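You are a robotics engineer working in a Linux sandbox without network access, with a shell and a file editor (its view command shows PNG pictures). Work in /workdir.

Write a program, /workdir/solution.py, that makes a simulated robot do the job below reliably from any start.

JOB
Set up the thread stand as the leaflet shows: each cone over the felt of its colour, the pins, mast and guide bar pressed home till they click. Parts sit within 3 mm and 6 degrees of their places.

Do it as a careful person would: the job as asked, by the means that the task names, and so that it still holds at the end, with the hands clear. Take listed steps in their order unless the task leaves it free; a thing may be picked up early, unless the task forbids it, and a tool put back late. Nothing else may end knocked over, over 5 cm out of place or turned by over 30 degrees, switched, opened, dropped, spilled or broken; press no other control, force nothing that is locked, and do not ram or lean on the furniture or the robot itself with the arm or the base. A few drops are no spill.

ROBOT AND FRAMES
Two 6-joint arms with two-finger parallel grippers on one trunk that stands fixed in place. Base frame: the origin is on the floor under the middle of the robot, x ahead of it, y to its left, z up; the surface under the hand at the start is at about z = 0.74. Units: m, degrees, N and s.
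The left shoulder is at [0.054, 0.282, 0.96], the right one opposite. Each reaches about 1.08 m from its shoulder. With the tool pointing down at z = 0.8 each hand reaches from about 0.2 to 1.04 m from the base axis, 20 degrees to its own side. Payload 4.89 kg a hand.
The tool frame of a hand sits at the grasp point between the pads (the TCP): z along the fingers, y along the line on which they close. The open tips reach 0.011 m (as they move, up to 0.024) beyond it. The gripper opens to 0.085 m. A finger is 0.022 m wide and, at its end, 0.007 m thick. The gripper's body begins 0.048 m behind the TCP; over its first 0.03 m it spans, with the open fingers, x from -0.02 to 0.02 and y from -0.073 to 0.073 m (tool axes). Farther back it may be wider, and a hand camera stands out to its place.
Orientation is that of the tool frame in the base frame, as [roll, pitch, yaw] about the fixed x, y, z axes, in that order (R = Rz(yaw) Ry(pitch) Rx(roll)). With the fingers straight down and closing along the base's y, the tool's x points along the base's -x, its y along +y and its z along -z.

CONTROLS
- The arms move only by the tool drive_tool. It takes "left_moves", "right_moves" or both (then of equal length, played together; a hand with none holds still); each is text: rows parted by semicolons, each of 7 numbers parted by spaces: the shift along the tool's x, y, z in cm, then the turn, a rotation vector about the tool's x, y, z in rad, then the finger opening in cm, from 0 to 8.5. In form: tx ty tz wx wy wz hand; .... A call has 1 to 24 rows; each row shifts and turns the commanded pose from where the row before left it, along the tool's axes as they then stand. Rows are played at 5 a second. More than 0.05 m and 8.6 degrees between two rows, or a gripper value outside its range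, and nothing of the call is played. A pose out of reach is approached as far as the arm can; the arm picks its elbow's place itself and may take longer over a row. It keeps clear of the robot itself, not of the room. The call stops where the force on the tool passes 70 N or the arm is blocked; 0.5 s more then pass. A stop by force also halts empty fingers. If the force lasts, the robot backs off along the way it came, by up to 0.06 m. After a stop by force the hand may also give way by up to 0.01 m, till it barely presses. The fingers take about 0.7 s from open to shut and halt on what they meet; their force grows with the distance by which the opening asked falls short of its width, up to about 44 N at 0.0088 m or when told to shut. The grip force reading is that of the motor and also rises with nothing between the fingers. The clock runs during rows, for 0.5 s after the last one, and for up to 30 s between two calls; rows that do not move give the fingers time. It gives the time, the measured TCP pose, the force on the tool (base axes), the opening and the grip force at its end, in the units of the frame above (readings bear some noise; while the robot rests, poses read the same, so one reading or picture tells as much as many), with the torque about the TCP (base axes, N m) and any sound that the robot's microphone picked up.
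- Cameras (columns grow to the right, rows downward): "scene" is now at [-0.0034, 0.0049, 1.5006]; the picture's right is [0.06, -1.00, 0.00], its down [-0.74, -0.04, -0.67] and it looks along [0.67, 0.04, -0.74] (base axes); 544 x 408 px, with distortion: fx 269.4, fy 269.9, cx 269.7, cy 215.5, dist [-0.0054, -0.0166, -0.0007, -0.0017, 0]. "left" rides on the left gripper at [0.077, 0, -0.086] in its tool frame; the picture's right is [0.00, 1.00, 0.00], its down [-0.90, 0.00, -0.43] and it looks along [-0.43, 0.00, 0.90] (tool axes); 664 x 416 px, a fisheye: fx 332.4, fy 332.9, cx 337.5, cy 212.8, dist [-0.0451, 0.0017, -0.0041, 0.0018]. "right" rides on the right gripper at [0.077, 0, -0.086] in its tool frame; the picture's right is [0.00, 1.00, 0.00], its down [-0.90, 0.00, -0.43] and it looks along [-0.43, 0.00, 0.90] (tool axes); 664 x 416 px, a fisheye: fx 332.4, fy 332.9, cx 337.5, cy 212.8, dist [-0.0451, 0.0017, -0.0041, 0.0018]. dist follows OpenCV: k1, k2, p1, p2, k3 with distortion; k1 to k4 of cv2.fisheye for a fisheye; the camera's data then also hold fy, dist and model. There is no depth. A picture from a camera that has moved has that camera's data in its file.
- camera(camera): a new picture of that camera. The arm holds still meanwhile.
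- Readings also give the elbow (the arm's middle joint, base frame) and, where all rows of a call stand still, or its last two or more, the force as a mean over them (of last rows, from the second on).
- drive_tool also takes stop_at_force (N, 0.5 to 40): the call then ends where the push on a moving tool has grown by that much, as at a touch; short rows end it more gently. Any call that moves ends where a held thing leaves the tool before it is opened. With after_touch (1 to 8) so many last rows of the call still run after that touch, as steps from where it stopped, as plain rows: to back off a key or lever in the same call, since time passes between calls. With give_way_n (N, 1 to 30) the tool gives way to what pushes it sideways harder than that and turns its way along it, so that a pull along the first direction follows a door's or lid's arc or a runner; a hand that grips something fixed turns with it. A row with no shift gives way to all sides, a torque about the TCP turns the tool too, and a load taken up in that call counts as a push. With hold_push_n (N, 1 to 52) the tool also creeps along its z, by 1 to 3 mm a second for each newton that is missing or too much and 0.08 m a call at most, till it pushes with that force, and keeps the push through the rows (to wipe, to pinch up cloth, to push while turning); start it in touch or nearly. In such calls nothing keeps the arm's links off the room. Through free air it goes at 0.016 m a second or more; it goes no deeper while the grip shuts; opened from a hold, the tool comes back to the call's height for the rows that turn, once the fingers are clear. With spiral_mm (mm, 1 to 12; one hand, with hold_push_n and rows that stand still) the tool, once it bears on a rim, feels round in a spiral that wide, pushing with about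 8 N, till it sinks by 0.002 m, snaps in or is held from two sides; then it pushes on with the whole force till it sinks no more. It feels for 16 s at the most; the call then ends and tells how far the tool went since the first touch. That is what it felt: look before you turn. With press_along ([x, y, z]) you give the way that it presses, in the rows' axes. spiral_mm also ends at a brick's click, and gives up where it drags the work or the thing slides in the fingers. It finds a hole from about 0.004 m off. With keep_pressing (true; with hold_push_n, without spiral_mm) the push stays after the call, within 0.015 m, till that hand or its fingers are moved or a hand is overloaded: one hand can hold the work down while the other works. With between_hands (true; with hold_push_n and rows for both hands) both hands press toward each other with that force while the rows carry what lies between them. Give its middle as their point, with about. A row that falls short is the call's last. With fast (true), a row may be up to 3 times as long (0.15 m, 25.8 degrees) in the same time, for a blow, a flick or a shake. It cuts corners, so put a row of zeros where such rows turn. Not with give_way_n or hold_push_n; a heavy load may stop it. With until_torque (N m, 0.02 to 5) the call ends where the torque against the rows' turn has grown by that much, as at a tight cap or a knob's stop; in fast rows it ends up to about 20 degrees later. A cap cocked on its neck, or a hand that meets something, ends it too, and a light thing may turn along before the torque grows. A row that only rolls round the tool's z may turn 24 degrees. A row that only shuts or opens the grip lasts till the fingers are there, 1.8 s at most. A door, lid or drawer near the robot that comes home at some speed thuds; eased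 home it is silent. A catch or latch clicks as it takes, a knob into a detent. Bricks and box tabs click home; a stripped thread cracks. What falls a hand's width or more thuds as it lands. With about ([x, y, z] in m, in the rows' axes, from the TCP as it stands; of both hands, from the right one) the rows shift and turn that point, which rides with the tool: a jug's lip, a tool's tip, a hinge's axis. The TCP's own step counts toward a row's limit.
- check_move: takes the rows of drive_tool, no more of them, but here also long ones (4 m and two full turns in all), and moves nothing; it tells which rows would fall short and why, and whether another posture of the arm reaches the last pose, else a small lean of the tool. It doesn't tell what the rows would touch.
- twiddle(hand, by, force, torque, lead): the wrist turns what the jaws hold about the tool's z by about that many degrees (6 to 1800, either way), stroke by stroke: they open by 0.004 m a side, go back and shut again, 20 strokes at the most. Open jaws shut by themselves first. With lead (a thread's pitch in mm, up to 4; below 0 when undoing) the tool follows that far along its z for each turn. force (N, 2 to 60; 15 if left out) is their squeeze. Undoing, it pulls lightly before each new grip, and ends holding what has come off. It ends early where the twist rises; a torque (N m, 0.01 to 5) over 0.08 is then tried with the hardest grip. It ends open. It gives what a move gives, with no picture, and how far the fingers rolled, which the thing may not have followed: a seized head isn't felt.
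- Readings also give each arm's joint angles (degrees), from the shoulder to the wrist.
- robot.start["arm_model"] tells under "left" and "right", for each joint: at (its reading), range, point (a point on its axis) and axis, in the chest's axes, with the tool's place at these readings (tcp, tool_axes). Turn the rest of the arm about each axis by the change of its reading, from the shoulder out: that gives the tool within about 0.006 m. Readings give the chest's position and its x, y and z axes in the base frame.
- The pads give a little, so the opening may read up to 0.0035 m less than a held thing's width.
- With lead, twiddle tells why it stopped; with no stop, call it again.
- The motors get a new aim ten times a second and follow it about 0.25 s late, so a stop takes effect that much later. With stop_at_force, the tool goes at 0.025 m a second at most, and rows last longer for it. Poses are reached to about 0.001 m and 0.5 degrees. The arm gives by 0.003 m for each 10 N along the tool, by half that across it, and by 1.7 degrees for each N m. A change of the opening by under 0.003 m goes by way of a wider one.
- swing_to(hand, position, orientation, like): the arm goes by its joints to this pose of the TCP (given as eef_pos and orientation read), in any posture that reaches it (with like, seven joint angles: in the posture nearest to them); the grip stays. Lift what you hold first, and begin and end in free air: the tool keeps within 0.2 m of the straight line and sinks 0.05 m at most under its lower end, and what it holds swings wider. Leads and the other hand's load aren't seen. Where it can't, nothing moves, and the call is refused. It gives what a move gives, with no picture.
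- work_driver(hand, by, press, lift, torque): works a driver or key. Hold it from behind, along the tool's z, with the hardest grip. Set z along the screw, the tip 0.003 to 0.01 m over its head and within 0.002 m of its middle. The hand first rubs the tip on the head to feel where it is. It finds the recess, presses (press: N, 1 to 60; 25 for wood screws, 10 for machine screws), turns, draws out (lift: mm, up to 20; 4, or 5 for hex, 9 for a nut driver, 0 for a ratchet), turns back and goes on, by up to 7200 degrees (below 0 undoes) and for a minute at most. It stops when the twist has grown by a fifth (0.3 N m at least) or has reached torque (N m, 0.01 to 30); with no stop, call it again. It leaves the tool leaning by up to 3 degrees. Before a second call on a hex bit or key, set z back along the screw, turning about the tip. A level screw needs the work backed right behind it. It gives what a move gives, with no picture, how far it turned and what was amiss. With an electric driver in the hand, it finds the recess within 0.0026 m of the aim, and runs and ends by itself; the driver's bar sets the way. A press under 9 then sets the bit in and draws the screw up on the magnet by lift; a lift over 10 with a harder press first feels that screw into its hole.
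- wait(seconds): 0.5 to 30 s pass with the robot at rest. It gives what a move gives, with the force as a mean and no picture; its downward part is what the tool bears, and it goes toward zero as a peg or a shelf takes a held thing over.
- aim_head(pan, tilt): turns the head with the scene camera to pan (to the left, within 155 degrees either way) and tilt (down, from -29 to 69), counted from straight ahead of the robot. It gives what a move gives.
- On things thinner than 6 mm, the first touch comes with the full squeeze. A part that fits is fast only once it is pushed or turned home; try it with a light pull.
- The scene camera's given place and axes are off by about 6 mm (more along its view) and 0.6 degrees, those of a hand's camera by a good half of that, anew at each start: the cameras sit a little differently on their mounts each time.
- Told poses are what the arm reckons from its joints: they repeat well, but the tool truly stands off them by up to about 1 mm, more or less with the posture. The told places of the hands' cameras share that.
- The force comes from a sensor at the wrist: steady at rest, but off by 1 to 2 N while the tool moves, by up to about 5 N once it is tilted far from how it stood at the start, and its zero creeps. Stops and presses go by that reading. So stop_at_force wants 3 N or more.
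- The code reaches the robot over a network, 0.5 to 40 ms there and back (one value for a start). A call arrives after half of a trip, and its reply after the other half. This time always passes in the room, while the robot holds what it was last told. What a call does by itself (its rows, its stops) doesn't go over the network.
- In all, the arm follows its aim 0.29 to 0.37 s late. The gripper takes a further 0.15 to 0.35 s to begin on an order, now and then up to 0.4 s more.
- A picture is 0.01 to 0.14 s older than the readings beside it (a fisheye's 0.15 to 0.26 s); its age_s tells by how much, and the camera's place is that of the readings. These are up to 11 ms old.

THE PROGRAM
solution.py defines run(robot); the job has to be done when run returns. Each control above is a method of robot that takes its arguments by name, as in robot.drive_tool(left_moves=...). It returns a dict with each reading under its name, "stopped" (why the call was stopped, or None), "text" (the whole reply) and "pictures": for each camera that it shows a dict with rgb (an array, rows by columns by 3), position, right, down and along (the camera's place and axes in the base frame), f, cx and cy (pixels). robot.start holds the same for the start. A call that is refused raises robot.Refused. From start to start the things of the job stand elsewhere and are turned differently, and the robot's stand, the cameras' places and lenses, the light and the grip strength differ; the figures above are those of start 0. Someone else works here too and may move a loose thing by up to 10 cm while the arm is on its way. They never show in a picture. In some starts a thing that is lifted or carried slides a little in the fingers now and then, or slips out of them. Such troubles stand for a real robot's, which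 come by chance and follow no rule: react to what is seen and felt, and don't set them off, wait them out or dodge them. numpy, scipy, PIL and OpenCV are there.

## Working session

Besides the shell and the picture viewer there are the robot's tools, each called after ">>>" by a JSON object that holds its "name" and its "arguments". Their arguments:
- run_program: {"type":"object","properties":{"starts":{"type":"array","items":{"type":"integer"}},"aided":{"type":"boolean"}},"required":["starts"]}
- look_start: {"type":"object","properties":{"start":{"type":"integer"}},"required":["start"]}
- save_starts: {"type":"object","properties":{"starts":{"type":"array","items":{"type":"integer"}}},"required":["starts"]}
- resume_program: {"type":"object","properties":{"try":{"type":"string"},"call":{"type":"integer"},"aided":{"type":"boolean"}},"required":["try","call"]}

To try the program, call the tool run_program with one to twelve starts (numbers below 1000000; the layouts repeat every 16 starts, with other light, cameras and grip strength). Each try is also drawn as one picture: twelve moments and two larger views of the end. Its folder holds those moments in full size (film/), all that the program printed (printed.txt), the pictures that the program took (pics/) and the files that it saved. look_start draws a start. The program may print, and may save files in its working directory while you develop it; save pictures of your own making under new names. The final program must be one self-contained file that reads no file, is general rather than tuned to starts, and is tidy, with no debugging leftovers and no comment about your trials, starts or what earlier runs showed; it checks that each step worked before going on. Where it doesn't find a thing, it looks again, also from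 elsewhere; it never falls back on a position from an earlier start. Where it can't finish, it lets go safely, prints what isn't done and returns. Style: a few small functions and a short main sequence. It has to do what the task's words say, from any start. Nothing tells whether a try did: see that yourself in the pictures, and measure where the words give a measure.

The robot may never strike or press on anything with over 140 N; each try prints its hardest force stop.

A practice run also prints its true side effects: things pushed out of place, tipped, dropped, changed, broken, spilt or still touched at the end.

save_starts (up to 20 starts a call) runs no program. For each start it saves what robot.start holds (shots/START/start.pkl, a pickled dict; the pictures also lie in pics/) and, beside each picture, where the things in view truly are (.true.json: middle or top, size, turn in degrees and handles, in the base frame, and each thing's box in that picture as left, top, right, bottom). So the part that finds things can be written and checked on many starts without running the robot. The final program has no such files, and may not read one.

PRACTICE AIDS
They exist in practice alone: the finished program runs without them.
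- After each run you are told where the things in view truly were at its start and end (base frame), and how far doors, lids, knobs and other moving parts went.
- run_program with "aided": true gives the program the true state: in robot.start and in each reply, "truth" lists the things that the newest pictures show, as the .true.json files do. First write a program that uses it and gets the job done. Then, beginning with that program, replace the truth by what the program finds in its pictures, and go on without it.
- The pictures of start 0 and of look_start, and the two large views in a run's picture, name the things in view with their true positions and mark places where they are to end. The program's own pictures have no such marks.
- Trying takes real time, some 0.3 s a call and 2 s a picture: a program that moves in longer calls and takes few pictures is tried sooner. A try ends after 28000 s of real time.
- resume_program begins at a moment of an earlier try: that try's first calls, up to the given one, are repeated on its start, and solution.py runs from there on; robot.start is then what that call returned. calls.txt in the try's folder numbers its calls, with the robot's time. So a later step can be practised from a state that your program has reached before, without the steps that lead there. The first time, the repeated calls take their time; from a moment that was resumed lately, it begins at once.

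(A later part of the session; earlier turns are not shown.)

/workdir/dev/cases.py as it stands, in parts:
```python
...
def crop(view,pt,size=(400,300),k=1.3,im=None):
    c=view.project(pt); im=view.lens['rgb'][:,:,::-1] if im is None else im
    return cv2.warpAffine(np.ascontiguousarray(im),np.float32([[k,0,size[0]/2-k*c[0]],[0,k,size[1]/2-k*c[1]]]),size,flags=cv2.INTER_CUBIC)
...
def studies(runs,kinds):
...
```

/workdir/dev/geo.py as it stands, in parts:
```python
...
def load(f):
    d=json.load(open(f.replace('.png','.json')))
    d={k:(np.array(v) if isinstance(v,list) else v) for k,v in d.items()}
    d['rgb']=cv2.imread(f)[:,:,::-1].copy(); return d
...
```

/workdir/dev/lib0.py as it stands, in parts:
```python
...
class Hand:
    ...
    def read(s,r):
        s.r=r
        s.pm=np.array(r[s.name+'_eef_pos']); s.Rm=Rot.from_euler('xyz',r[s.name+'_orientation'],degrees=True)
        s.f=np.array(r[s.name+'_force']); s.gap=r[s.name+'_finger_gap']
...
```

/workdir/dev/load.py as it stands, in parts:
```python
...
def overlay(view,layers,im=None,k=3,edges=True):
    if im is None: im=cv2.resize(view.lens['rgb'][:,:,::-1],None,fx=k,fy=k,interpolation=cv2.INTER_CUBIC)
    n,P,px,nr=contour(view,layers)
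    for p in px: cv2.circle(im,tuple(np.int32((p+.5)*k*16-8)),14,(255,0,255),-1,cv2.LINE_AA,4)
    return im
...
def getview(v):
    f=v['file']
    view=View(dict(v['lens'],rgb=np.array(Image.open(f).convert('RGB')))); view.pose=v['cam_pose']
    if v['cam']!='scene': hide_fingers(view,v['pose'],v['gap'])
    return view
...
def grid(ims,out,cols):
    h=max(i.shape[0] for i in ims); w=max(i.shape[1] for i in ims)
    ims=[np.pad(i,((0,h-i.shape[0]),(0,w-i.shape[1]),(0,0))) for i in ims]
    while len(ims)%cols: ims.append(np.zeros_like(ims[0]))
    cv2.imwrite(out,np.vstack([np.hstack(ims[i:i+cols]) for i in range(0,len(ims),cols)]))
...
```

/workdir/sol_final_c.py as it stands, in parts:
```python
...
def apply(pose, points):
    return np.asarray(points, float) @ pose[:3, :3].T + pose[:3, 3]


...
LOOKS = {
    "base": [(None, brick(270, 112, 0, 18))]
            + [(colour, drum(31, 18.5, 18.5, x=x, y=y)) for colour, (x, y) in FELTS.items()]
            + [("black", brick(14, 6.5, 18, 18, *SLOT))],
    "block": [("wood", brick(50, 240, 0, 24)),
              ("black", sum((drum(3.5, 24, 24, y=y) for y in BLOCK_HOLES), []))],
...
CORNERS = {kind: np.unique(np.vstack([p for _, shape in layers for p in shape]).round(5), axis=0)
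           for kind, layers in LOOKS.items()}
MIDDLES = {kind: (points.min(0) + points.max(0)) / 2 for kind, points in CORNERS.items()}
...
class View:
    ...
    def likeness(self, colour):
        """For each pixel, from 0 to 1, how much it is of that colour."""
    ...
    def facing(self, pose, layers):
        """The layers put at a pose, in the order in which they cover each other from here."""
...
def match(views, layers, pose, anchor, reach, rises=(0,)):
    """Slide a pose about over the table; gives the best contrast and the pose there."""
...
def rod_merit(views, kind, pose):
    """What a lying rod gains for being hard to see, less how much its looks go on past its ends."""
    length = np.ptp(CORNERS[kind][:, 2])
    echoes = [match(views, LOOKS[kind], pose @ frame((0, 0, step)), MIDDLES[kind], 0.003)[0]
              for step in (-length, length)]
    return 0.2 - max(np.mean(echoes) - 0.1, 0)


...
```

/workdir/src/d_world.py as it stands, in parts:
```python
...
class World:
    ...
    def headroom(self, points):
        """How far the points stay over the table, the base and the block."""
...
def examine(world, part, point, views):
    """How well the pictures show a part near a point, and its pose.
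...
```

```bash
cd /workdir && for s in 138 146; do echo == $s; sed -n '/===== mast/,$p' runs/023_start$s/log.txt | grep -v -e guess -e travel -e collar -e truth | cut -c1-210 | head -70; done
```

```text
== 138
[367 703s] ===== mast 12
[367 703s] plan mast: left cost 0.2 lean 0 roll -1
[371 713s] measured mast 1.00 [0.7847 0.2792 0.752 ] -89.9 err [0.7 0.2 0.5] yaw 0.1 tilt 0
[374 719s] shut mast gap 0.0164 F [-0.8  0.6  0.4] 
[378 724s] DROP mast row 4 of 10
[378 724s]   drive left [0.707 0.099 0.949] gap 0.0 heard None | test drop 
[378 724s] TROUBLE the mast slipped out of the fingers
[387 742s] study tilt 91 mast 0.79 [0.7182 0.0369 0.7498] -176.7 err [  36.  -114.1    2.9] yaw -75.7 tilt 91
[387 742s] study tilt 95 mast 0.32 [0.6985 0.0641 0.7591] 96.9 err [ 104.1 -157.     6.4] yaw 17.9 tilt 91
[387 742s] study tilt 91 mast 0.77 [0.7181 0.0375 0.7497] -177.0 err [  35.9 -113.5    2.7] yaw -76.0 tilt 91
[387 742s] study tilt 91 mast 0.77 [0.718  0.0386 0.7498] -177.1 err [  35.8 -112.4    2.7] yaw -76.1 tilt 91
[387 742s] study tilt 2 mast 0.21 [0.6839 0.0287 0.7426] -85.7 err [   9.5 -199.1   77. ] yaw 15.3 tilt 91
[387 742s] study tilt 90 mast 0.80 [0.7216 0.0013 0.7496] -175.6 err [  39.6 -149.6    3.2] yaw -74.6 tilt 91
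[387 742s] study tilt 90 mast 0.81 [0.7117 0.0999 0.75  ] -172.5 err [  45.8 -211.2    3.4] yaw -71.5 tilt 91
[390 777s] spotted tilt 91 mast 0.00 [0.7533 0.2182 0.7472] -100.0 err [0.  1.1 0.3] yaw 1.0 tilt 91
[399 800s] study tilt 91 mast 0.48 [0.7534 0.2165 0.7436] -102.2 err [ 0.4  0.6 -3.4] yaw -1.2 tilt 91
[399 800s] spotted tilt 91 mast 0.00 [0.7078 0.1469 0.7512] -85.0 err [  40.8 -164.3    4.3] yaw 16.0 tilt 91
[409 831s] study tilt 90 mast 0.82 [0.7106 0.113  0.7495] -172.5 err [  44.6 -198.1    3. ] yaw -71.5 tilt 91
[409 831s] turnover mast: left cost 12.5 tilt 91->91 leans 30 30 rolls 71 120 [0.5535 0.3843 0.7767]
[414 853s]    gap 0.0
[416 856s] TROUBLE the fingers did not get the mast
[425 871s] study tilt 90 mast 0.95 [0.7082 0.1454 0.7508] -173.7 err [  42.7 -165.7    4.7] yaw -72.7 tilt 91
[425 871s] study tilt 91 mast 0.00 [0.7736 0.1134 0.7472] 0.0 err [  99.6 -198.1    0.3] yaw -79.0 tilt 91
[425 871s] study tilt 90 mast 0.94 [ 0.7238 -0.002   0.7509] -174.3 err [  41.4 -153.     4.8] yaw -73.3 tilt 91
[425 871s] study tilt 90 mast 0.96 [ 0.7252 -0.0146  0.7508] -173.9 err [  42.7 -165.6    4.8] yaw -72.9 tilt 91
[425 871s] study tilt 2 mast 0.28 [0.6774 0.097  0.7534] -84.2 err [   3.7 -130.7   87.8] yaw 16.8 tilt 91
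[425 871s] study tilt 90 mast 0.91 [ 0.7296 -0.056   0.7501] -173.9 err [  47.  -207.     4.1] yaw -72.9 tilt 91
[425 871s] study tilt 90 mast 0.91 [0.7137 0.093  0.7503] -172.2 err [  48.2 -218.1    3.8] yaw -71.2 tilt 91
[428 906s] spotted tilt 91 mast 0.00 [0.7517 0.2152 0.7512] 170.0 err [-1.6 -1.8  4.3] yaw -89.0 tilt 91
[437 929s] study tilt 91 mast 0.42 [0.7532 0.2152 0.744 ] -103.7 err [ 0.1 -0.6 -3.1] yaw -2.7 tilt 91
[437 929s] spotted tilt 91 mast 0.00 [0.7192 0.0314 0.7512] 95.0 err [  38.2 -119.4    4.3] yaw 16.0 tilt 91
[447 960s] study tilt 91 mast 0.75 [0.7191 0.0412 0.7493] -176.3 err [  36.4 -109.8    2.6] yaw -75.3 tilt 91
[449 973s] turnover mast: left cost 13.4 tilt 91->91 leans 30 30 rolls 72 -2 [0.5356 0.3885 0.7767]
[453 984s]    gap 0.0
[455 987s] TROUBLE the fingers did not get the mast
[464 1002s] study tilt 91 mast 0.87 [ 0.7283 -0.0407  0.7505] -177.0 err [  46.5 -191.6    3.7] yaw -76.0 tilt 91
[464 1002s] study tilt 91 mast 0.00 [0.7717 0.1459 0.7472] 0.0 err [  97.7 -165.6    0.3] yaw -79.0 tilt 91
[464 1002s] study tilt 90 mast 0.87 [0.7213 0.0333 0.7502] -173.8 err [  39.4 -117.6    4.4] yaw -72.8 tilt 91
[464 1002s] study tilt 91 mast 0.89 [ 0.7248 -0.004   0.7505] -177.8 err [  42.9 -154.9    3.4] yaw -76.8 tilt 91
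[464 1002s] study tilt 91 mast 0.00 [0.6617 0.1459 0.7472] 0.0 err [ -12.3 -165.6    0.3] yaw -79.0 tilt 91
[464 1002s] study tilt 91 mast 0.91 [0.7135 0.1097 0.7507] -170.8 err [  47.5 -201.4    3.6] yaw -69.8 tilt 91
[464 1002s] study tilt 91 mast 0.90 [0.7135 0.1099 0.7504] -171.4 err [  47.5 -201.2    3.5] yaw -70.4 tilt 91
[467 1037s] spotted tilt 91 mast 0.00 [0.5952 0.2459 0.7472] 80.0 err [0.5 0.9 0.3] yaw 1.0 tilt 91
[476 1064s] study tilt 91 mast 0.37 [0.7531 0.2151 0.7435] -103.8 err [ 0.1 -0.7 -3.5] yaw -2.8 tilt 91
[476 1064s] spotted tilt 91 mast 0.00 [0.7085 0.167  0.7512] -85.0 err [  41.5 -144.2    4.3] yaw 16.0 tilt 91
[486 1094s] study tilt 90 mast 0.79 [0.7211 0.0351 0.7496] -176.3 err [  39.  -115.8    2.9] yaw -75.3 tilt 91
[488 1106s] turnover mast: left cost 14.2 tilt 91->91 leans 30 30 rolls 70 144 [0.5366 0.367  0.7767]
[493 1118s]    gap 0.0
[495 1122s] TROUBLE the fingers did not get the mast
[504 1137s] study tilt 90 mast 0.88 [ 0.7285 -0.0112  0.7504] -172.9 err [  45.6 -162.2    4.6] yaw -71.9 tilt 91
[504 1137s] study tilt 91 mast 0.00 [0.7765 0.1101 0.7472] 0.0 err [ 102.5 -201.4    0.3] yaw -79.0 tilt 91
[504 1137s] study tilt 90 mast 0.87 [0.7237 0.0316 0.7506] -174.9 err [  41.  -119.4    4.1] yaw -73.9 tilt 91
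[504 1137s] study tilt 90 mast 0.89 [0.7251 0.0183 0.751 ] -174.7 err [  42.4 -132.7    4.7] yaw -73.7 tilt 91
[504 1137s] study tilt 91 mast 0.00 [0.6665 0.1101 0.7472] 0.0 err [  -7.5 -201.4    0.3] yaw -79.0 tilt 91
[504 1137s] study tilt 90 mast 0.88 [ 0.7339 -0.0622  0.7507] -175.4 err [  51.2 -213.2    4.2] yaw -74.4 tilt 91
[504 1137s] study tilt 90 mast 0.87 [ 0.7342 -0.0655  0.7506] -175.1 err [  51.5 -216.5    4.1] yaw -74.1 tilt 91
[507 1172s] spotted tilt 91 mast 0.00 [0.7519 0.2152 0.7512] 170.0 err [-1.4 -1.8  4.3] yaw -89.0 tilt 91
[516 1196s] study tilt 91 mast 0.39 [0.7531 0.2151 0.7438] -103.8 err [ 0.1 -0.7 -3.2] yaw -2.8 tilt 91
[516 1196s] spotted tilt 91 mast 0.00 [0.7216 0.0275 0.7512] 95.0 err [  40.6 -123.3    4.3] yaw 16.0 tilt 91
[526 1225s] study tilt 91 mast 0.79 [0.7231 0.0329 0.7499] -176.0 err [  40.4 -118.1    3.2] yaw -75.0 tilt 91
[528 1238s] turnover mast: left cost 14.2 tilt 91->91 leans 30 30 rolls 73 -2 [0.5443 0.3935 0.7767]
[532 1249s]    gap 0.0
[534 1252s] TROUBLE the fingers did not get the mast
[543 1267s] study tilt 90 mast 0.70 [0.7229 0.0369 0.7491] -175.3 err [  40.2 -114.1    2.7] yaw -74.3 tilt 91
[543 1267s] study tilt 93 mast 0.09 [0.6997 0.1066 0.7572] 87.1 err [ 106.  -128.7    6.3] yaw 8.1 tilt 91
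[543 1267s] study tilt 90 mast 0.70 [0.7228 0.0383 0.7491] -175.3 err [  40.  -112.7    2.6] yaw -74.3 tilt 91
[543 1267s] study tilt 90 mast 0.70 [0.7054 0.1964 0.749 ] -172.7 err [  40.3 -114.6    2.7] yaw -71.7 tilt 91
[543 1267s] study tilt 91 mast 0.00 [0.6614 0.1788 0.7472] 0.0 err [ -12.6 -132.7    0.3] yaw -79.0 tilt 91
[543 1267s] study tilt 90 mast 0.70 [0.7093 0.1616 0.7494] -172.1 err [  44.1 -149.5    2.9] yaw -71.1 tilt 91
[543 1267s] study tilt 91 mast 0.67 [ 0.733  -0.0566  0.7494] -176.6 err [  50.4 -207.5    2.6] yaw -75.6 tilt 91
== 146
[359 669s] ===== mast 12
[359 669s] plan mast: left cost 0.7 lean 0 roll -12
[363 680s] measured mast 0.97 [0.7355 0.1782 0.752 ] -86.5 err [ 1.5 -0.8  0.5] yaw -0.5 tilt 0
[366 685s] shut mast gap 0.0165 F [0.8 0.7 1. ] 
[370 693s] DROP mast row 10 of 17
[370 693s]   drive left [0.614 0.085 0.949] gap 0.0 heard None | test drop 
[370 693s] TROUBLE the mast slipped out of the fingers
[379 708s] study tilt 91 mast 0.00 [0.6135 0.1661 0.7472] 0.0 err [-37.5  26.6 -54.7] yaw -28.0 tilt 42
[379 708s] study tilt 93 mast 0.18 [0.6214 0.1098 0.7657] 41.5 err [ 23.7  -9.5 -39.3] yaw 13.5 tilt 42
[379 708s] study tilt 91 mast 0.00 [0.641  0.2137 0.7472] 0.0 err [-10.   74.2 -54.7] yaw -28.0 tilt 42
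[379 708s] study tilt 91 mast 0.00 [0.586  0.2137 0.7472] 0.0 err [-65.   74.2 -54.7] yaw -28.0 tilt 42
[379 708s] study tilt 94 mast 0.06 [0.5144 0.0263 0.7693] 6.3 err [-68.    8.9 -37.8] yaw -21.7 tilt 42
[379 708s] study tilt 91 mast 0.00 [0.586  0.1184 0.7472] 0.0 err [-65.  -21.1 -54.7] yaw -28.0 tilt 42
[379 708s] study tilt 89 mast 0.06 [0.6229 0.112  0.7551] 40.2 err [ 23.8  -8.5 -44.9] yaw 12.2 tilt 42
[382 743s] spotted tilt 91 mast 0.00 [0.6196 0.1111 0.7512] -45.0 err [ 25.5  -4.8 -50.7] yaw -73.0 tilt 42
[391 761s] study tilt 91 mast 0.00 [0.6765 0.1347 0.7472] 0.0 err [ 25.5  -4.8 -54.7] yaw -28.0 tilt 42
[396 782s] spotted tilt 91 mast 0.00 [0.7444 0.0726 0.7512] -165.0 err [ 15.7  -7.2 -50.7] yaw -13.0 tilt 42
[396 782s] spotted tilt 91 mast 0.00 [0.7311 0.1629 0.7512] -90.0 err [ 80.1  23.4 -50.7] yaw 62.0 tilt 42
[405 803s] study tilt 99 mast 0.31 [0.688  0.0216 0.7683] 127.1 err [100.5  10.6 -44.7] yaw -80.9 tilt 42
[421 857s] TROUBLE the mast is nowhere to be seen
[421 857s] RESULT mast 12 dropped False 2 188s
```

View /workdir/runs/023_start146/film.png

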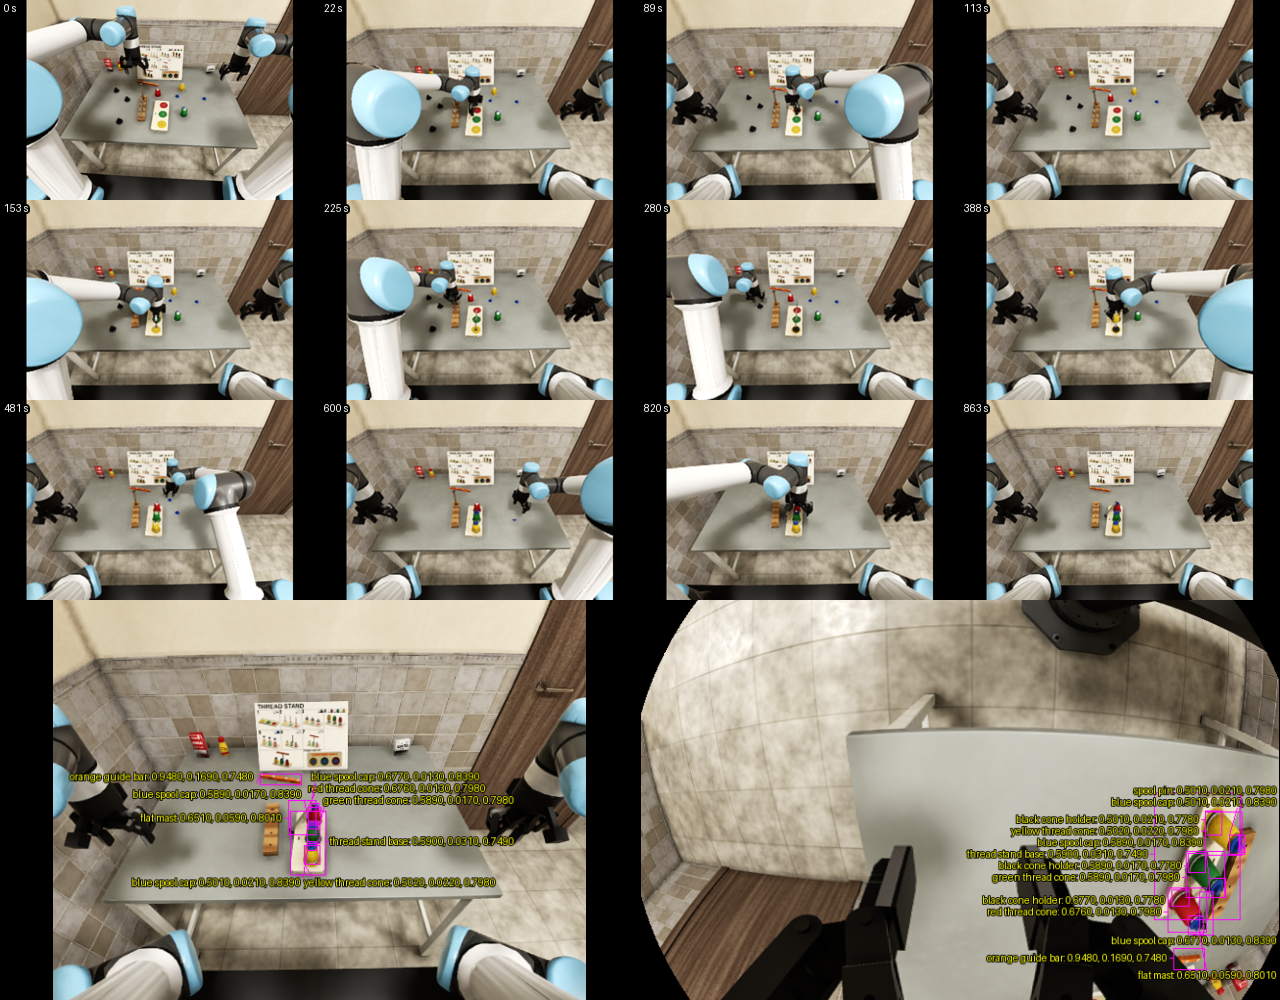

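```bash
cd /workdir && cat src/b_vision.py && cat dev/cases.py dev/load.py
```

```text
# ---------------------------------------------------------------- pictures

HUES = {"red": (0, 11, 0.45), "orange": (24, 12, 0.7), "wood": (29, 12, 0.45),
        "yellow": (49, 13, 0.45), "green": (125, 40, 0.45), "blue": (226, 35, 0.45)}
FAINT = 0.3    # a contrast that speaks neither for nor against a thing


def disc(radius):
    return cv2.getStructuringElement(cv2.MORPH_ELLIPSE, (2 * radius + 1,) * 2)


class View:
    """A picture, its camera's pose and the pixels that something known hides."""

    def __init__(self, picture, correction=np.eye(4)):
        self.lens = picture
        self.told = frame(picture["position"])
        axes = np.array([picture[name] for name in ("right", "down", "along")]).T
        self.told[:3, :3] = Rotation.from_matrix(axes).as_matrix()
        self.pose = self.told @ correction
        rgb = cv2.GaussianBlur(picture["rgb"].astype(np.float32), (0, 0), 0.6)
        plain = (rgb.max(2) > 50) & (rgb.min(2) > 0.55 * rgb.max(2))
        self.rgb = rgb / np.median(rgb[plain], axis=0)
        self.hidden = np.zeros(rgb.shape[:2], np.uint8)
        self.explained = np.zeros_like(self.hidden)
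        self.maps = {}

    def project(self, points):
        q = (np.asarray(points, float) - self.pose[:3, 3]) @ self.pose[:3, :3]
        lens, k = self.lens, self.lens["dist"]
        if lens["model"] == "fisheye":
            radius = np.hypot(q[..., 0], q[..., 1]) + 1e-12
            angle = np.minimum(np.arctan2(radius, q[..., 2]), 1.6)
            scale = angle * np.polyval([*k[3::-1], 1], angle ** 2) / radius
            x, y = q[..., 0] * scale, q[..., 1] * scale
        else:
            a, b = q[..., 0] / q[..., 2], q[..., 1] / q[..., 2]
            r2 = np.minimum(a * a + b * b, 2.0)
            scale = np.polyval([k[4], k[1], k[0], 1], r2)
            x = a * scale + 2 * k[2] * a * b + k[3] * (r2 + 2 * a * a)
            y = b * scale + 2 * k[3] * a * b + k[2] * (r2 + 2 * b * b)
        return np.stack([lens["cx"] + lens["f"] * x, lens["cy"] + lens["fy"] * y], -1)

    def ground(self, pixel, height):
        """The point at that height which a pixel shows."""
        lens = self.lens
        matrix = np.array([[lens["f"], 0, lens["cx"]], [0, lens["fy"], lens["cy"]], [0, 0, 1]])
        model = cv2.fisheye if lens["model"] == "fisheye" else cv2
        flat = model.undistortPoints(np.array([[pixel]], float), matrix, np.array(lens["dist"]))
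        ray = self.pose[:3, :3] @ [*flat.ravel(), 1]
        return self.pose[:3, 3] + ray * (height - self.pose[2, 3]) / min(ray[2], -1e-3)

    def likeness(self, colour):
        """For each pixel, from 0 to 1, how much it is of that colour."""
        if colour not in self.maps:
            hue, saturation, value = cv2.split(cv2.cvtColor(self.rgb, cv2.COLOR_RGB2HSV))
            chroma = saturation * value
            if colour == "black":
                like = ramp(np.log(value + chroma + 0.02), 0.3, -1.5)
            elif colour == "collar":
                round_it = cv2.morphologyEx(value, cv2.MORPH_CLOSE, disc(8))
                like = ramp(value / (round_it + 0.01), 0.85, 0.5)
            elif colour == "white":
                like = ramp(value - chroma, 0.5, 1.5)
            elif colour == "steel":
                like = ramp(saturation, 0.55, 0.15)
            elif colour == "shiny":
                like = self.glints(ramp(saturation, 0.6, 0.4))
            else:
                middle, width, full = HUES[colour]
                off = np.abs((hue - middle + 180) % 360 - 180)
                like = (ramp(off, width * 1.3, width * 0.7) * ramp(saturation, full - 0.3, full)
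                        * ramp(chroma, 0.04, 0.12))
            self.maps[colour] = like.astype(np.float32)
        return self.maps[colour]

    def glints(self, grey):
        """Bare metal: grey patches full of fine detail that no known thing accounts for."""
        level = np.sqrt(self.rgb.mean(2))
        detail = np.abs(level - cv2.GaussianBlur(level, (0, 0), 1.2))
        like = ramp(detail / (np.median(detail) + 0.002), 2.5, 7) * grey
        known = self.hidden | self.explained > 0
        like = cv2.dilate(np.float32(like * ~known), disc(4))
        enclosed = binary_fill_holes(known | (like > 0.5))
        faces = enclosed * cv2.morphologyEx(like, cv2.MORPH_CLOSE, disc(9))
        return cv2.erode(np.maximum(like, faces), disc(5))

    def explain(self, pose, layers):
        """Note the edges and the sides of a slab, which are not to be taken for metal."""
        top = [piece[1::2] for piece in layers[0][1]]
        labels = self.paint(placed(pose, [layers[0], (None, top), *layers[1:]]))[0]
        edges = cv2.morphologyEx(labels, cv2.MORPH_GRADIENT, disc(3)) > 0
        self.explained |= edges | (labels == 1)

    def facing(self, pose, layers):
        """The layers put at a pose, in the order in which they cover each other from here."""
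        names = {None: "shiny", "steel": "shiny"} if tilt_of(pose) > 45 else {"collar": "black"}
        layers = [(names.get(colour, colour), shape) for colour, shape in layers]
        eye = apply(inv(pose), self.pose[:3, 3])[2]
        over = [layer for layer in layers if layer[1][0][0, 2] > eye]
        under = [layer for layer in layers if layer[1][0][0, 2] <= eye]
        return placed(pose, over[::-1] + under)

    def paint(self, layers):
        """A picture of the layers' numbers (from 1), and each piece's outline."""
        labels = np.zeros_like(self.hidden)
        outlines = []
        for number, (colour, shape) in enumerate(layers, 1):
            for piece, pixels in zip(shape, np.split(self.project(np.vstack(shape)),
                                                     np.cumsum([len(p) for p in shape[:-1]]))):
                order = cv2.convexHull(pixels.astype(np.float32), returnPoints=False).ravel()
                cv2.fillConvexPoly(labels, np.int32(pixels[order] * 16), number, shift=4)
                if colour and len(order) > 2:
                    outlines.append((number, piece[order], pixels[order]))
        return labels, outlines

    def hide(self, layers):
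        self.hidden |= cv2.dilate(np.uint8(self.paint(layers)[0] > 0), np.ones((5, 5), np.uint8))

    def sample(self, image, pixels, outside=0, how=cv2.INTER_LINEAR):
        pixels = np.float32(pixels).reshape(len(pixels), -1, 2)
        return cv2.remap(image, pixels[..., 0], pixels[..., 1], how, borderValue=outside)


def contour(view, layers):
    """Points on the visible borders of the layers: number, place, pixel, outward normal."""
    labels, outlines = view.paint(layers)
    rows = []
    for number, points, pixels in outlines:
        points, pixels = np.vstack([points, points[:1]]), np.vstack([pixels, pixels[:1]])
        sides = np.diff(pixels, axis=0)
        run = np.r_[0, np.cumsum(np.linalg.norm(sides, axis=1) + 1e-9)]
        at = np.arange(0.7, run[-1], 2.0)
        side = sides[np.searchsorted(run, at) - 1]
        normals = side[:, ::-1] * [1, -1] / np.linalg.norm(side, axis=1)[:, None]
        rows.append(np.c_[np.full(len(at), number),
                          np.array([np.interp(at, run, c) for c in points.T]).T, normals])
    rows = np.vstack(rows)
    numbers, points, normals = rows[:, 0].astype(int), rows[:, 1:4], rows[:, 4:]
    pixels = view.project(points)
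    probes = pixels[:, None] + normals[:, None] * np.array([-1.5, 2.0])[:, None]
    inner, outer = view.sample(labels, probes, 0, cv2.INTER_NEAREST).T
    clear = ~view.sample(view.hidden, probes, 1, cv2.INTER_NEAREST).any(1)
    keep = (inner <= numbers) & (outer < numbers) & clear
    return numbers[keep], points[keep], pixels[keep], normals[keep]


def find_edges(view, layers, reach):
    """For each border point the nearest colour edge: point, its pixel, normal, weight."""
    numbers, points, pixels, normals = contour(view, layers)
    if not len(points):
        return points, pixels, normals, np.zeros(0)
    steps = np.arange(-reach - 2, reach + 2.1, 0.5)
    probes = pixels[:, None] + normals[:, None] * steps[:, None]
    like = np.zeros(probes.shape[:2])
    for number in np.unique(numbers):
        rows = numbers == number
        like[rows] = view.sample(view.likeness(layers[number - 1][0]), probes[rows])
    rgb = view.sample(view.rgb, probes)
    change = np.linalg.norm(rgb[:, 6:-2] - rgb[:, 2:-6], axis=2)
    drop = np.maximum(like[:, :-8] - like[:, 8:], 0)
    steps = steps[4:-4]
    peaks = (change[:, 1:-1] >= change[:, :-2]) & (change[:, 1:-1] > change[:, 2:])
    merit = peaks * (drop * np.sqrt(change) * np.exp(-0.5 * (steps / reach) ** 2))[:, 1:-1]
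    best, rows = merit.argmax(1) + 1, np.arange(len(points))
    before, top, after = (change[rows, best + i] for i in (-1, 0, 1))
    vertex = 0.25 * (after - before) / (2 * top - before - after + 1e-9)
    offset = steps[best] + np.clip(vertex, -1, 1)
    return points, pixels + normals * offset[:, None], normals, ramp(merit.max(1), 0.015, 0.08)


def edge_misses(view, pose, points, edges, normals):
    """How far (pixels) the points, moved by a pose, lie from their edges."""
    return ((view.project(apply(pose, points)) - edges) * normals).sum(1)


def refine(views, layers, pose, freedom, reaches=(8, 5, 3, 3), pivot=None):
    """Fit a pose to the pictures' edges. Gives it with the share of its border that is found.

    freedom: how far the pose may be off along (mm) and about (degrees) the pivot's axes.
    """
    pivot = frame(pose[:3, 3]) if pivot is None else pivot
    scale = np.array(freedom) * np.repeat([0.001, np.pi / 180], 3)
    found = np.zeros(6)

    def move(amounts):
        return pivot @ frame(*(amounts * scale).reshape(2, 3)) @ inv(pivot)

    for reach in reaches:
        moved = move(found) @ pose
        sights = [find_edges(view, view.facing(moved, layers), reach) for view in views]
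        weights, back = np.concatenate([sight[3] for sight in sights]), inv(move(found))
        if weights.sum() < 8:
            return pose, 0.0

        def misses(amounts):
            return np.concatenate([edge_misses(view, move(amounts) @ back, *sight[:3])
                                   for view, sight in zip(views, sights)])

        for _ in range(4):
            miss = misses(found)
            slopes = np.array([(misses(found + step) - miss) * 1e3 for step in np.eye(6) * 1e-3])
            trust = slopes * weights / (1 + (miss / (reach / 5)) ** 2) / 2
            found -= np.linalg.solve(trust @ slopes.T + np.eye(6), trust @ miss + found)
    return move(found) @ pose, np.mean(weights * (np.abs(misses(found)) < 1.3))


def best_fit(views, layers, poses, *details):
    """Refine each of the poses, the likeliest first, till one fits well; gives the best."""
    best = None, -1.0
    for pose in poses:
        best = max(best, refine(views, layers, pose, *details), key=lambda fit: fit[1])
        if best[1] > 0.8:
            break
    return best


def contrast(view, layers, pose, offsets):
    """How much the layers' colours stand out in the picture at each of the offsets (pixels)."""
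    layers = view.facing(pose, layers)
    labels = view.paint(layers)[0]
    x, y, width, height = cv2.boundingRect(labels)
    offsets = np.int32(np.clip(np.round(offsets), -200, 200))
    leeway, rim = np.abs(offsets).max(), int(np.clip(0.2 * min(width, height), 2, 6))
    labels = np.pad(labels[y:y + height, x:x + width], rim)
    size = (width + 2 * (rim + leeway), height + 2 * (rim + leeway))
    window = np.float32([[1, 0, rim + leeway - x], [0, 1, rim + leeway - y]])
    clear = cv2.warpAffine(np.float32(view.hidden == 0), window, size)
    score, area = np.zeros((2 * leeway + 1,) * 2), 0
    for colour in dict.fromkeys(colour for colour, _ in layers if colour):
        inside = np.isin(labels, [n for n, layer in enumerate(layers, 1) if layer[0] == colour])
        if inside.sum() < 6:
            continue
        round_it = cv2.dilate(np.uint8(inside), np.ones((2 * rim + 1,) * 2, np.uint8)) > inside
        like = cv2.warpAffine(view.likeness(colour), window, size) * clear
        seen, rest = ([cv2.matchTemplate(image, np.float32(mask), cv2.TM_CCORR) / mask.sum()
                       for image in (like, clear)] for mask in (inside, round_it))
        stands_out = seen[0] / np.maximum(seen[1], 0.7) - rest[0] / np.maximum(rest[1], 0.3)
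        weight = inside.sum() * (0.1 if colour == "shiny" else 1)
        score += np.sqrt(weight) * (stands_out - FAINT)
        area += weight
    score = score / np.sqrt(area) + FAINT if area else score
    return score[offsets[:, 1] + leeway, offsets[:, 0] + leeway]


def match(views, layers, pose, anchor, reach, rises=(0,)):
    """Slide a pose about over the table; gives the best contrast and the pose there."""
    point = apply(pose, anchor)
    pixel = np.linalg.norm(point - views[0].pose[:3, 3]) / views[0].lens["f"]
    steps = np.linspace(-reach, reach, 2 * min(int(reach / pixel) + 1, 35) + 1)
    moves = np.stack(np.meshgrid(steps, steps, rises), -1).reshape(-1, 3)
    score = np.mean([contrast(view, layers, pose, view.project(point + moves) - view.project(point))
                     for view in views], axis=0)
    return score.max(), shifted(pose, moves[score.argmax()])


def search(view, layers, rests, allowed, colour):
    """Where the picture may show a thing in one of its resting poses: (score, pose), best first."""
    corners = np.vstack([piece for name, shape in layers if colour in (name, "shiny")
                         for piece in shape])
    anchor, sizes = (corners.min(0) + corners.max(0)) / 2, np.sort(np.ptp(corners, axis=0))
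    mask = np.uint8((view.likeness(colour) > 0.6) & (view.hidden == 0))
    if colour == "shiny":
        mask[::120], mask[:, ::120] = 0, 0
    _, _, boxes, middles = cv2.connectedComponentsWithStats(mask)
    finds = []
    for box, middle in zip(boxes[1:], middles[1:]):
        spot = view.ground(middle, apply(rests[0], anchor)[2])
        pixel = np.linalg.norm(spot - view.pose[:3, 3]) / view.lens["f"]
        if box[4] < max(0.1 * sizes[1] * sizes[2] / pixel ** 2, 8) or not allowed(spot, 0.05):
            continue
        tries = []
        for rest in rests:
            point = apply(rest, anchor)
            pose = shifted(rest, view.ground(middle, point[2]) - point)
            tries.append(match([view], layers, pose, anchor, (0.6 * max(box[2:4]) + 4) * pixel))
        pose = max(tries, key=lambda find: find[0])[1]
        finds.append(match([view], layers, pose, anchor, 4 * pixel))
    best = []
    for score, pose in sorted(finds, key=lambda find: -find[0]):
        fresh = all(apart(pose, other) > 0.03 for _, other in best)
        if score > FAINT and fresh and allowed(apply(pose, anchor), 0):
            best.append((score, pose))
    return best


def rod_merit(views, kind, pose):
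    """What a lying rod gains for being hard to see, less how much its looks go on past its ends."""
    length = np.ptp(CORNERS[kind][:, 2])
    echoes = [match(views, LOOKS[kind], pose @ frame((0, 0, step)), MIDDLES[kind], 0.003)[0]
              for step in (-length, length)]
    return 0.2 - max(np.mean(echoes) - 0.1, 0)


def recognise(views, kind, poses, headroom):
    """Which of the poses, moved a little, shows a part best in the pictures: (merit, pose)."""
    layers, middle = LOOKS[kind], MIDDLES[kind]
    guesses = [match(views, layers, pose, middle, 0.035, (0, 0.009, 0.018)) for pose in poses]
    fits = [(0.0, poses[0])]
    for _, pose in sorted(guesses, key=lambda guess: -guess[0])[:8]:
        pose = match(views, layers, pose, middle, 0.004, (-0.004, 0, 0.004))[1]
        pose, share = refine(views, layers, pose, (3, 3, 3, 6, 6, 6), (10, 6, 4, 3, 3),
                             frame(apply(pose, middle)))
        gap = headroom(apply(pose, CORNERS[kind]))
        merit = share / 2 + match(views, layers, pose, middle, 0)[0]
        if kind not in RODS or tilt_of(pose) > 15:
            merit -= ramp(gap, -0.002, -0.012) + 0.15 * ramp(gap, 0.003, 0.01)
        if kind in RODS and tilt_of(pose) > 15:
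            merit += rod_merit(views, kind, pose)
        fits.append((merit, pose))
        log_guess(_, pose, middle, share, merit)  #D
    return max(fits, key=lambda fit: fit[0])
import re
def study_cases(runs):
    out=[]
    for run in runs:
        V=views(run); ns=sorted(V)
        for l in open(f'/workdir/runs/{run}/log.txt'):
            m=re.match(r'\[(\d+) \d+s\] study (\S+) tilt (\d+) (.*?) (\d\.\d\d) \[',l)
            if not m: continue
            n=int(m[1]); kind=m[4]; pair=[V[k] for k in ns if k<=n][-2:]
            T=[o for v in pair for o in v['truth'] if NAMES.get(o['name'])==kind]
            mid=(pair[0]['pose'][:3,3]+pair[1]['pose'][:3,3])/2
            if kind in('pin','mast'): T=[o for o in T if o['tilt']>30]
            o=min(T,key=lambda o:np.linalg.norm((o['centre']-mid)[:2])) if T else None
            d=np.linalg.norm((o['centre']-mid)[:2]) if o else 9
            out.append(dict(run=run,n=n,kind=kind,pair=pair,o=o,d=d,mid=mid))
    return out
def crop(view,pt,size=(400,300),k=1.3,im=None):
    c=view.project(pt); im=view.lens['rgb'][:,:,::-1] if im is None else im
    return cv2.warpAffine(np.ascontiguousarray(im),np.float32([[k,0,size[0]/2-k*c[0]],[0,k,size[1]/2-k*c[1]]]),size,flags=cv2.INTER_CUBIC)
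def restore(w,state):
    for t,(place,carrier,home) in zip([w.leaflet,w.base,w.block]+w.parts,state):
        t.place,t.carrier,t.home=place,(getattr(w,carrier) if carrier else None),home
def studies(runs,kinds):
    out=[]
    for run in runs:
        try: S=pickle.load(open(f'/workdir/runs/{run}/studies.pkl','rb'))
        except FileNotFoundError: continue
        V=views(run); ns=sorted(V)
        for s in S:
            if family(s['kind']) not in kinds: continue
            s=dict(s,run=run,views=[V[k] for k in ns if k<=s['n']][-3:]); w=World(FakeRobot(0)); restore(w,s['state'])
            known=[apply(p.pose,MIDDLES[p.kind]) for p in w.parts if p.known and p.kind==s['kind']]
            T=[o for v in s['views'] for o in v['truth'] if NAMES.get(o['name'])==s['kind'] and all(np.linalg.norm(k-o['centre'])>0.012 for k in known)]
            o=min(T,key=lambda o:np.linalg.norm((o['centre']-s['point'])[:2])) if T else None
            s.update(o=o,d=np.linalg.norm((o['centre']-s['point'])[:2]) if o else 9,world=w); out.append(s)
    return out
def first_sights(S,dmax=0.09):
    seen=[]; out=[]
    for s in S:
        if s['o'] and s['d']<dmax and not any(r==s['run'] and np.linalg.norm(np.subtract(c,s['o']['centre']))<0.004 for r,c in seen):
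            seen.append((s['run'],s['o']['centre'])); out.append(s)
    return out
RUN9=[f'009_start{s}' for s in range(16,28)]
import sys,glob,pickle,json,time,re
sys.path.insert(0,'/workdir/dev')
exec(''.join(open(f).read() for f in sorted(glob.glob('/workdir/src/[a-z]_*.py'))))
DBG['offline']=True
from geo import load
np.set_printoptions(precision=4,suppress=True,linewidth=160)
NAMES={'thread stand base':'base','black cone holder':'holder','blue spool cap':'cap','spool pin':'pin','flat mast':'mast','orange guide bar':'bar','wooden pin block':'block',**{c+' thread cone':c+' cone' for c in FELTS}}
def tpose(o): return frame([*o['centre'][:2],o['foot_top_z'][0]])@turn('z',o['yaw'])
def overlay(view,layers,im=None,k=3,edges=True):
    if im is None: im=cv2.resize(view.lens['rgb'][:,:,::-1],None,fx=k,fy=k,interpolation=cv2.INTER_CUBIC)
    n,P,px,nr=contour(view,layers)
    for p in px: cv2.circle(im,tuple(np.int32((p+.5)*k*16-8)),14,(255,0,255),-1,cv2.LINE_AA,4)
    return im
from PIL import Image
def views(run):
    V=pickle.load(open(f'/workdir/runs/{run}/views.pkl','rb')); out={}
    files=sorted((f for f in glob.glob(f'/workdir/runs/{run}/pics/*.png') if not f.split('/')[-1].startswith('000_')),key=lambda f:int(f.split('/')[-1].split('_')[0]))
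    for v,f in zip(V,files):
        assert v['cam'] in f.split('/')[-1]
        v['run']=run; v['file']=f; out[v['n']]=v
    return out
def getview(v):
    f=v['file']
    view=View(dict(v['lens'],rgb=np.array(Image.open(f).convert('RGB')))); view.pose=v['cam_pose']
    if v['cam']!='scene': hide_fingers(view,v['pose'],v['gap'])
    return view
def hide_fingers(view,pose,gap):
    boxes = hand_boxes(gap)
    fingers = [piece + middle for middle, half in boxes[[0, 3, 4, 5, 6, 7, 8]]
               for piece in brick(*half[:2] * 2000, -half[2] * 1000, half[2] * 1000)]
    view.hide(placed(pose, [(None, fingers)]))

def grid(ims,out,cols):
    h=max(i.shape[0] for i in ims); w=max(i.shape[1] for i in ims)
    ims=[np.pad(i,((0,h-i.shape[0]),(0,w-i.shape[1]),(0,0))) for i in ims]
    while len(ims)%cols: ims.append(np.zeros_like(ims[0]))
    cv2.imwrite(out,np.vstack([np.hstack(ims[i:i+cols]) for i in range(0,len(ims),cols)]))
class FakeRobot:
    def __init__(s,start=0): s.start=pickle.load(open(f'/workdir/shots/{start}/start.pkl','rb'))

def true_world(st):
    w=World(FakeRobot(st)); T={}
    for f in glob.glob(f'/workdir/shots/{st}/pics/*.true.json'):
        J=json.load(open(f)); J=J if isinstance(J,list) else J.get('things') or J.get('truth')
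        for o in J: T[(o['name'],tuple(o['centre']))]=o
    T=list(T.values()); w.leaflet.place=find_leaflet(View(w.robot.start['pictures']['scene']))
    pins=[o for o in T if NAMES.get(o['name'])=='mast']
    for o in T:
        k=NAMES.get(o['name'])
        if k in ('base','block'): getattr(w,k).place=tpose(o)
        elif k in LOOSE: next(p for p in w.parts if p.kind==k and p.place is None).place=tpose(o)
    if not w.block.known: w.block.place=frame((0.7,0.9,TABLE))
    elif pins and np.linalg.norm(w.parts[-1].pose[:2,3]-pins[0]['centre'][:2])>0.02: w.block.place=w.block.place@turn('z',180)
    if w.base.pose[0,1]<0: w.base.place=w.base.place@turn('z',180)
    for a in w.arms: a.pose=a.aim=a.rest
    return w
```

```bash
cd /workdir && cat > dev/t24.py <<'EOF'
exec(open('/workdir/dev/load.py').read()); exec(open('/workdir/dev/cases.py').read())
S=studies(['023_start138'],('mast',))
ims=[]
for s in S[:2]:
    w=s['world']; part=w.parts[s['index']]
    vs=[getview(v) for v in s['views']]
    merit,pose=examine(w,part,s['point'],vs)
    print('RES',s['n'],merit,pose[:3,3])
    pt=apply(pose,MIDDLES['mast'])
    ims+=[crop(v,pt) for v in vs]
    ims+=[crop(v,pt,im=np.uint8(np.dstack([v.likeness('shiny')*255,v.explained*120,v.hidden*120]))) for v in vs]
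grid(ims,'/workdir/o.png',3)
EOF
python3 dev/t24.py | grep RES
```

```text
RES 387 0.7910525634020995 [0.7182 0.0369 0.7498]
RES 399 0.4804415415279932 [0.7534 0.2165 0.7436]
```

View /workdir/o.png

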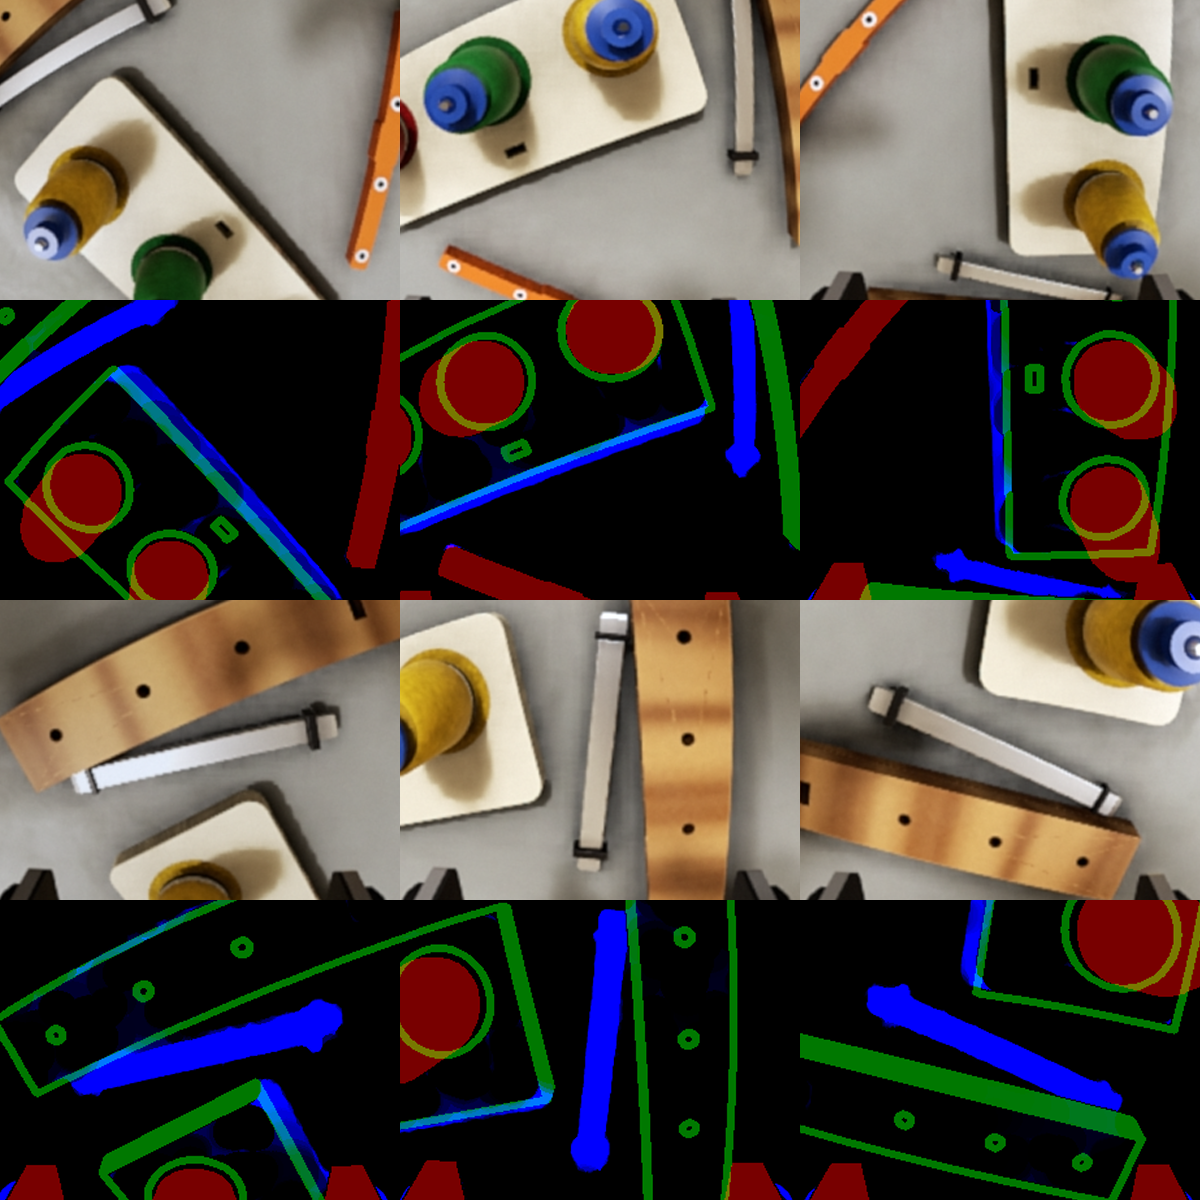

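```bash
cd /workdir && cat > dev/t25.py <<'EOF'
exec(open('/workdir/dev/load.py').read()); exec(open('/workdir/dev/cases.py').read())
S=studies(['023_start138'],('mast',))
ims=[]
for s in S[:2]:
    w=s['world']; part=w.parts[s['index']]
    vs=[getview(v) for v in s['views']]
    merit,pose=examine(w,part,s['point'],vs)
    L=LOOKS['mast']; m=MIDDLES['mast']
    print('RES',s['n'],merit,pose[:3,3],'match',[round(match([v],L,pose,m,0)[0],2) for v in vs],'rod',rod_merit(vs,'mast',pose),'gap',w.headroom(apply(pose,CORNERS['mast'])), s['o']['centre'],s['o']['tilt'],pose[2,:3])
    pt=apply(pose,m)
    ims+=[crop(v,pt,im=overlay(v,v.facing(pose,L),k=1)) for v in vs]
grid(ims,'/workdir/o.png',3)
EOF
python3 dev/t25.py | cut -c1-220
```

```text
   guess 0.33 tilt 89 [0.7103 0.1144 0.749 ] [ 0.1  -0.99  0.01] share 0.64 merit 0.65
   guess 0.32 tilt 91 [0.71   0.1169 0.7489] [-0.1   0.99 -0.01] share 0.63 merit 0.79
   guess 0.28 tilt 91 [0.7076 0.1181 0.7385] [-0.1   0.99 -0.02] share 0.44 merit -0.33
   guess 0.28 tilt 89 [0.7077 0.1168 0.7384] [ 0.1  -1.    0.01] share 0.43 merit -0.34
   guess 0.26 tilt 100 [0.7087 0.1218 0.7458] [-0.13  0.98 -0.18] share 0.33 merit -0.36
   guess 0.25 tilt 89 [0.7076 0.1185 0.7385] [ 0.1  -0.99  0.01] share 0.44 merit -0.33
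   guess 0.25 tilt 91 [0.71   0.117  0.7489] [-0.1   0.99 -0.01] share 0.62 merit 0.79
   guess 0.25 tilt 89 [0.7101 0.1162 0.7489] [ 0.1  -0.99  0.01] share 0.63 merit 0.65
study tilt 91 mast 0.79 [0.7182 0.0369 0.7498] -176.7
collar [0. 0. 0.]
collar [0. 0. 0.]
RES 387 0.7910525634020995 [0.7182 0.0369 0.7498] match [np.float64(0.3), np.float64(0.49), np.float64(0.28)] rod 0.2 gap -0.002783281736496779 [0.674, 0.231, 0.746] 91 [ 0.9662  0.2574 -0.0116]
   guess 0.84 tilt 91 [0.6746 0.233  0.7466] [-0.98  0.19 -0.01] share 0.64 merit 0.30
   guess 0.74 tilt 89 [0.6748 0.233  0.7466] [ 0.98 -0.19  0.02] share 0.63 merit 0.23
   guess 0.57 tilt 91 [0.6746 0.2331 0.7467] [-0.98  0.19 -0.01] share 0.64 merit 0.30
   guess 0.54 tilt 89 [0.6748 0.233  0.7466] [ 0.98 -0.19  0.02] share 0.64 merit 0.24
   guess 0.5 tilt 91 [0.6746 0.233  0.7466] [-0.98  0.19 -0.01] share 0.65 merit 0.30
   guess 0.45 tilt 91 [0.6744 0.2316 0.7426] [-0.98  0.19 -0.01] share 0.60 merit 0.48
   guess 0.44 tilt 89 [0.6748 0.233  0.7466] [ 0.98 -0.19  0.02] share 0.63 merit 0.23
   guess 0.43 tilt 95 [0.6741 0.2318 0.7461] [-0.97  0.21 -0.09] share 0.38 merit 0.15
study tilt 91 mast 0.48 [0.7534 0.2165 0.7436] -102.2
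collar [6.4 7.5 5.7]
collar [2.2 3.4 4.3]
RES 399 0.4804415415279932 [0.7534 0.2165 0.7436] match [np.float64(0.78), np.float64(0.8), np.float64(0.64)] rod 0.2 gap -0.009562753650320555 [0.674, 0.231, 0.746] 91 [ 0.89    0.4558 -0.012 ]
```

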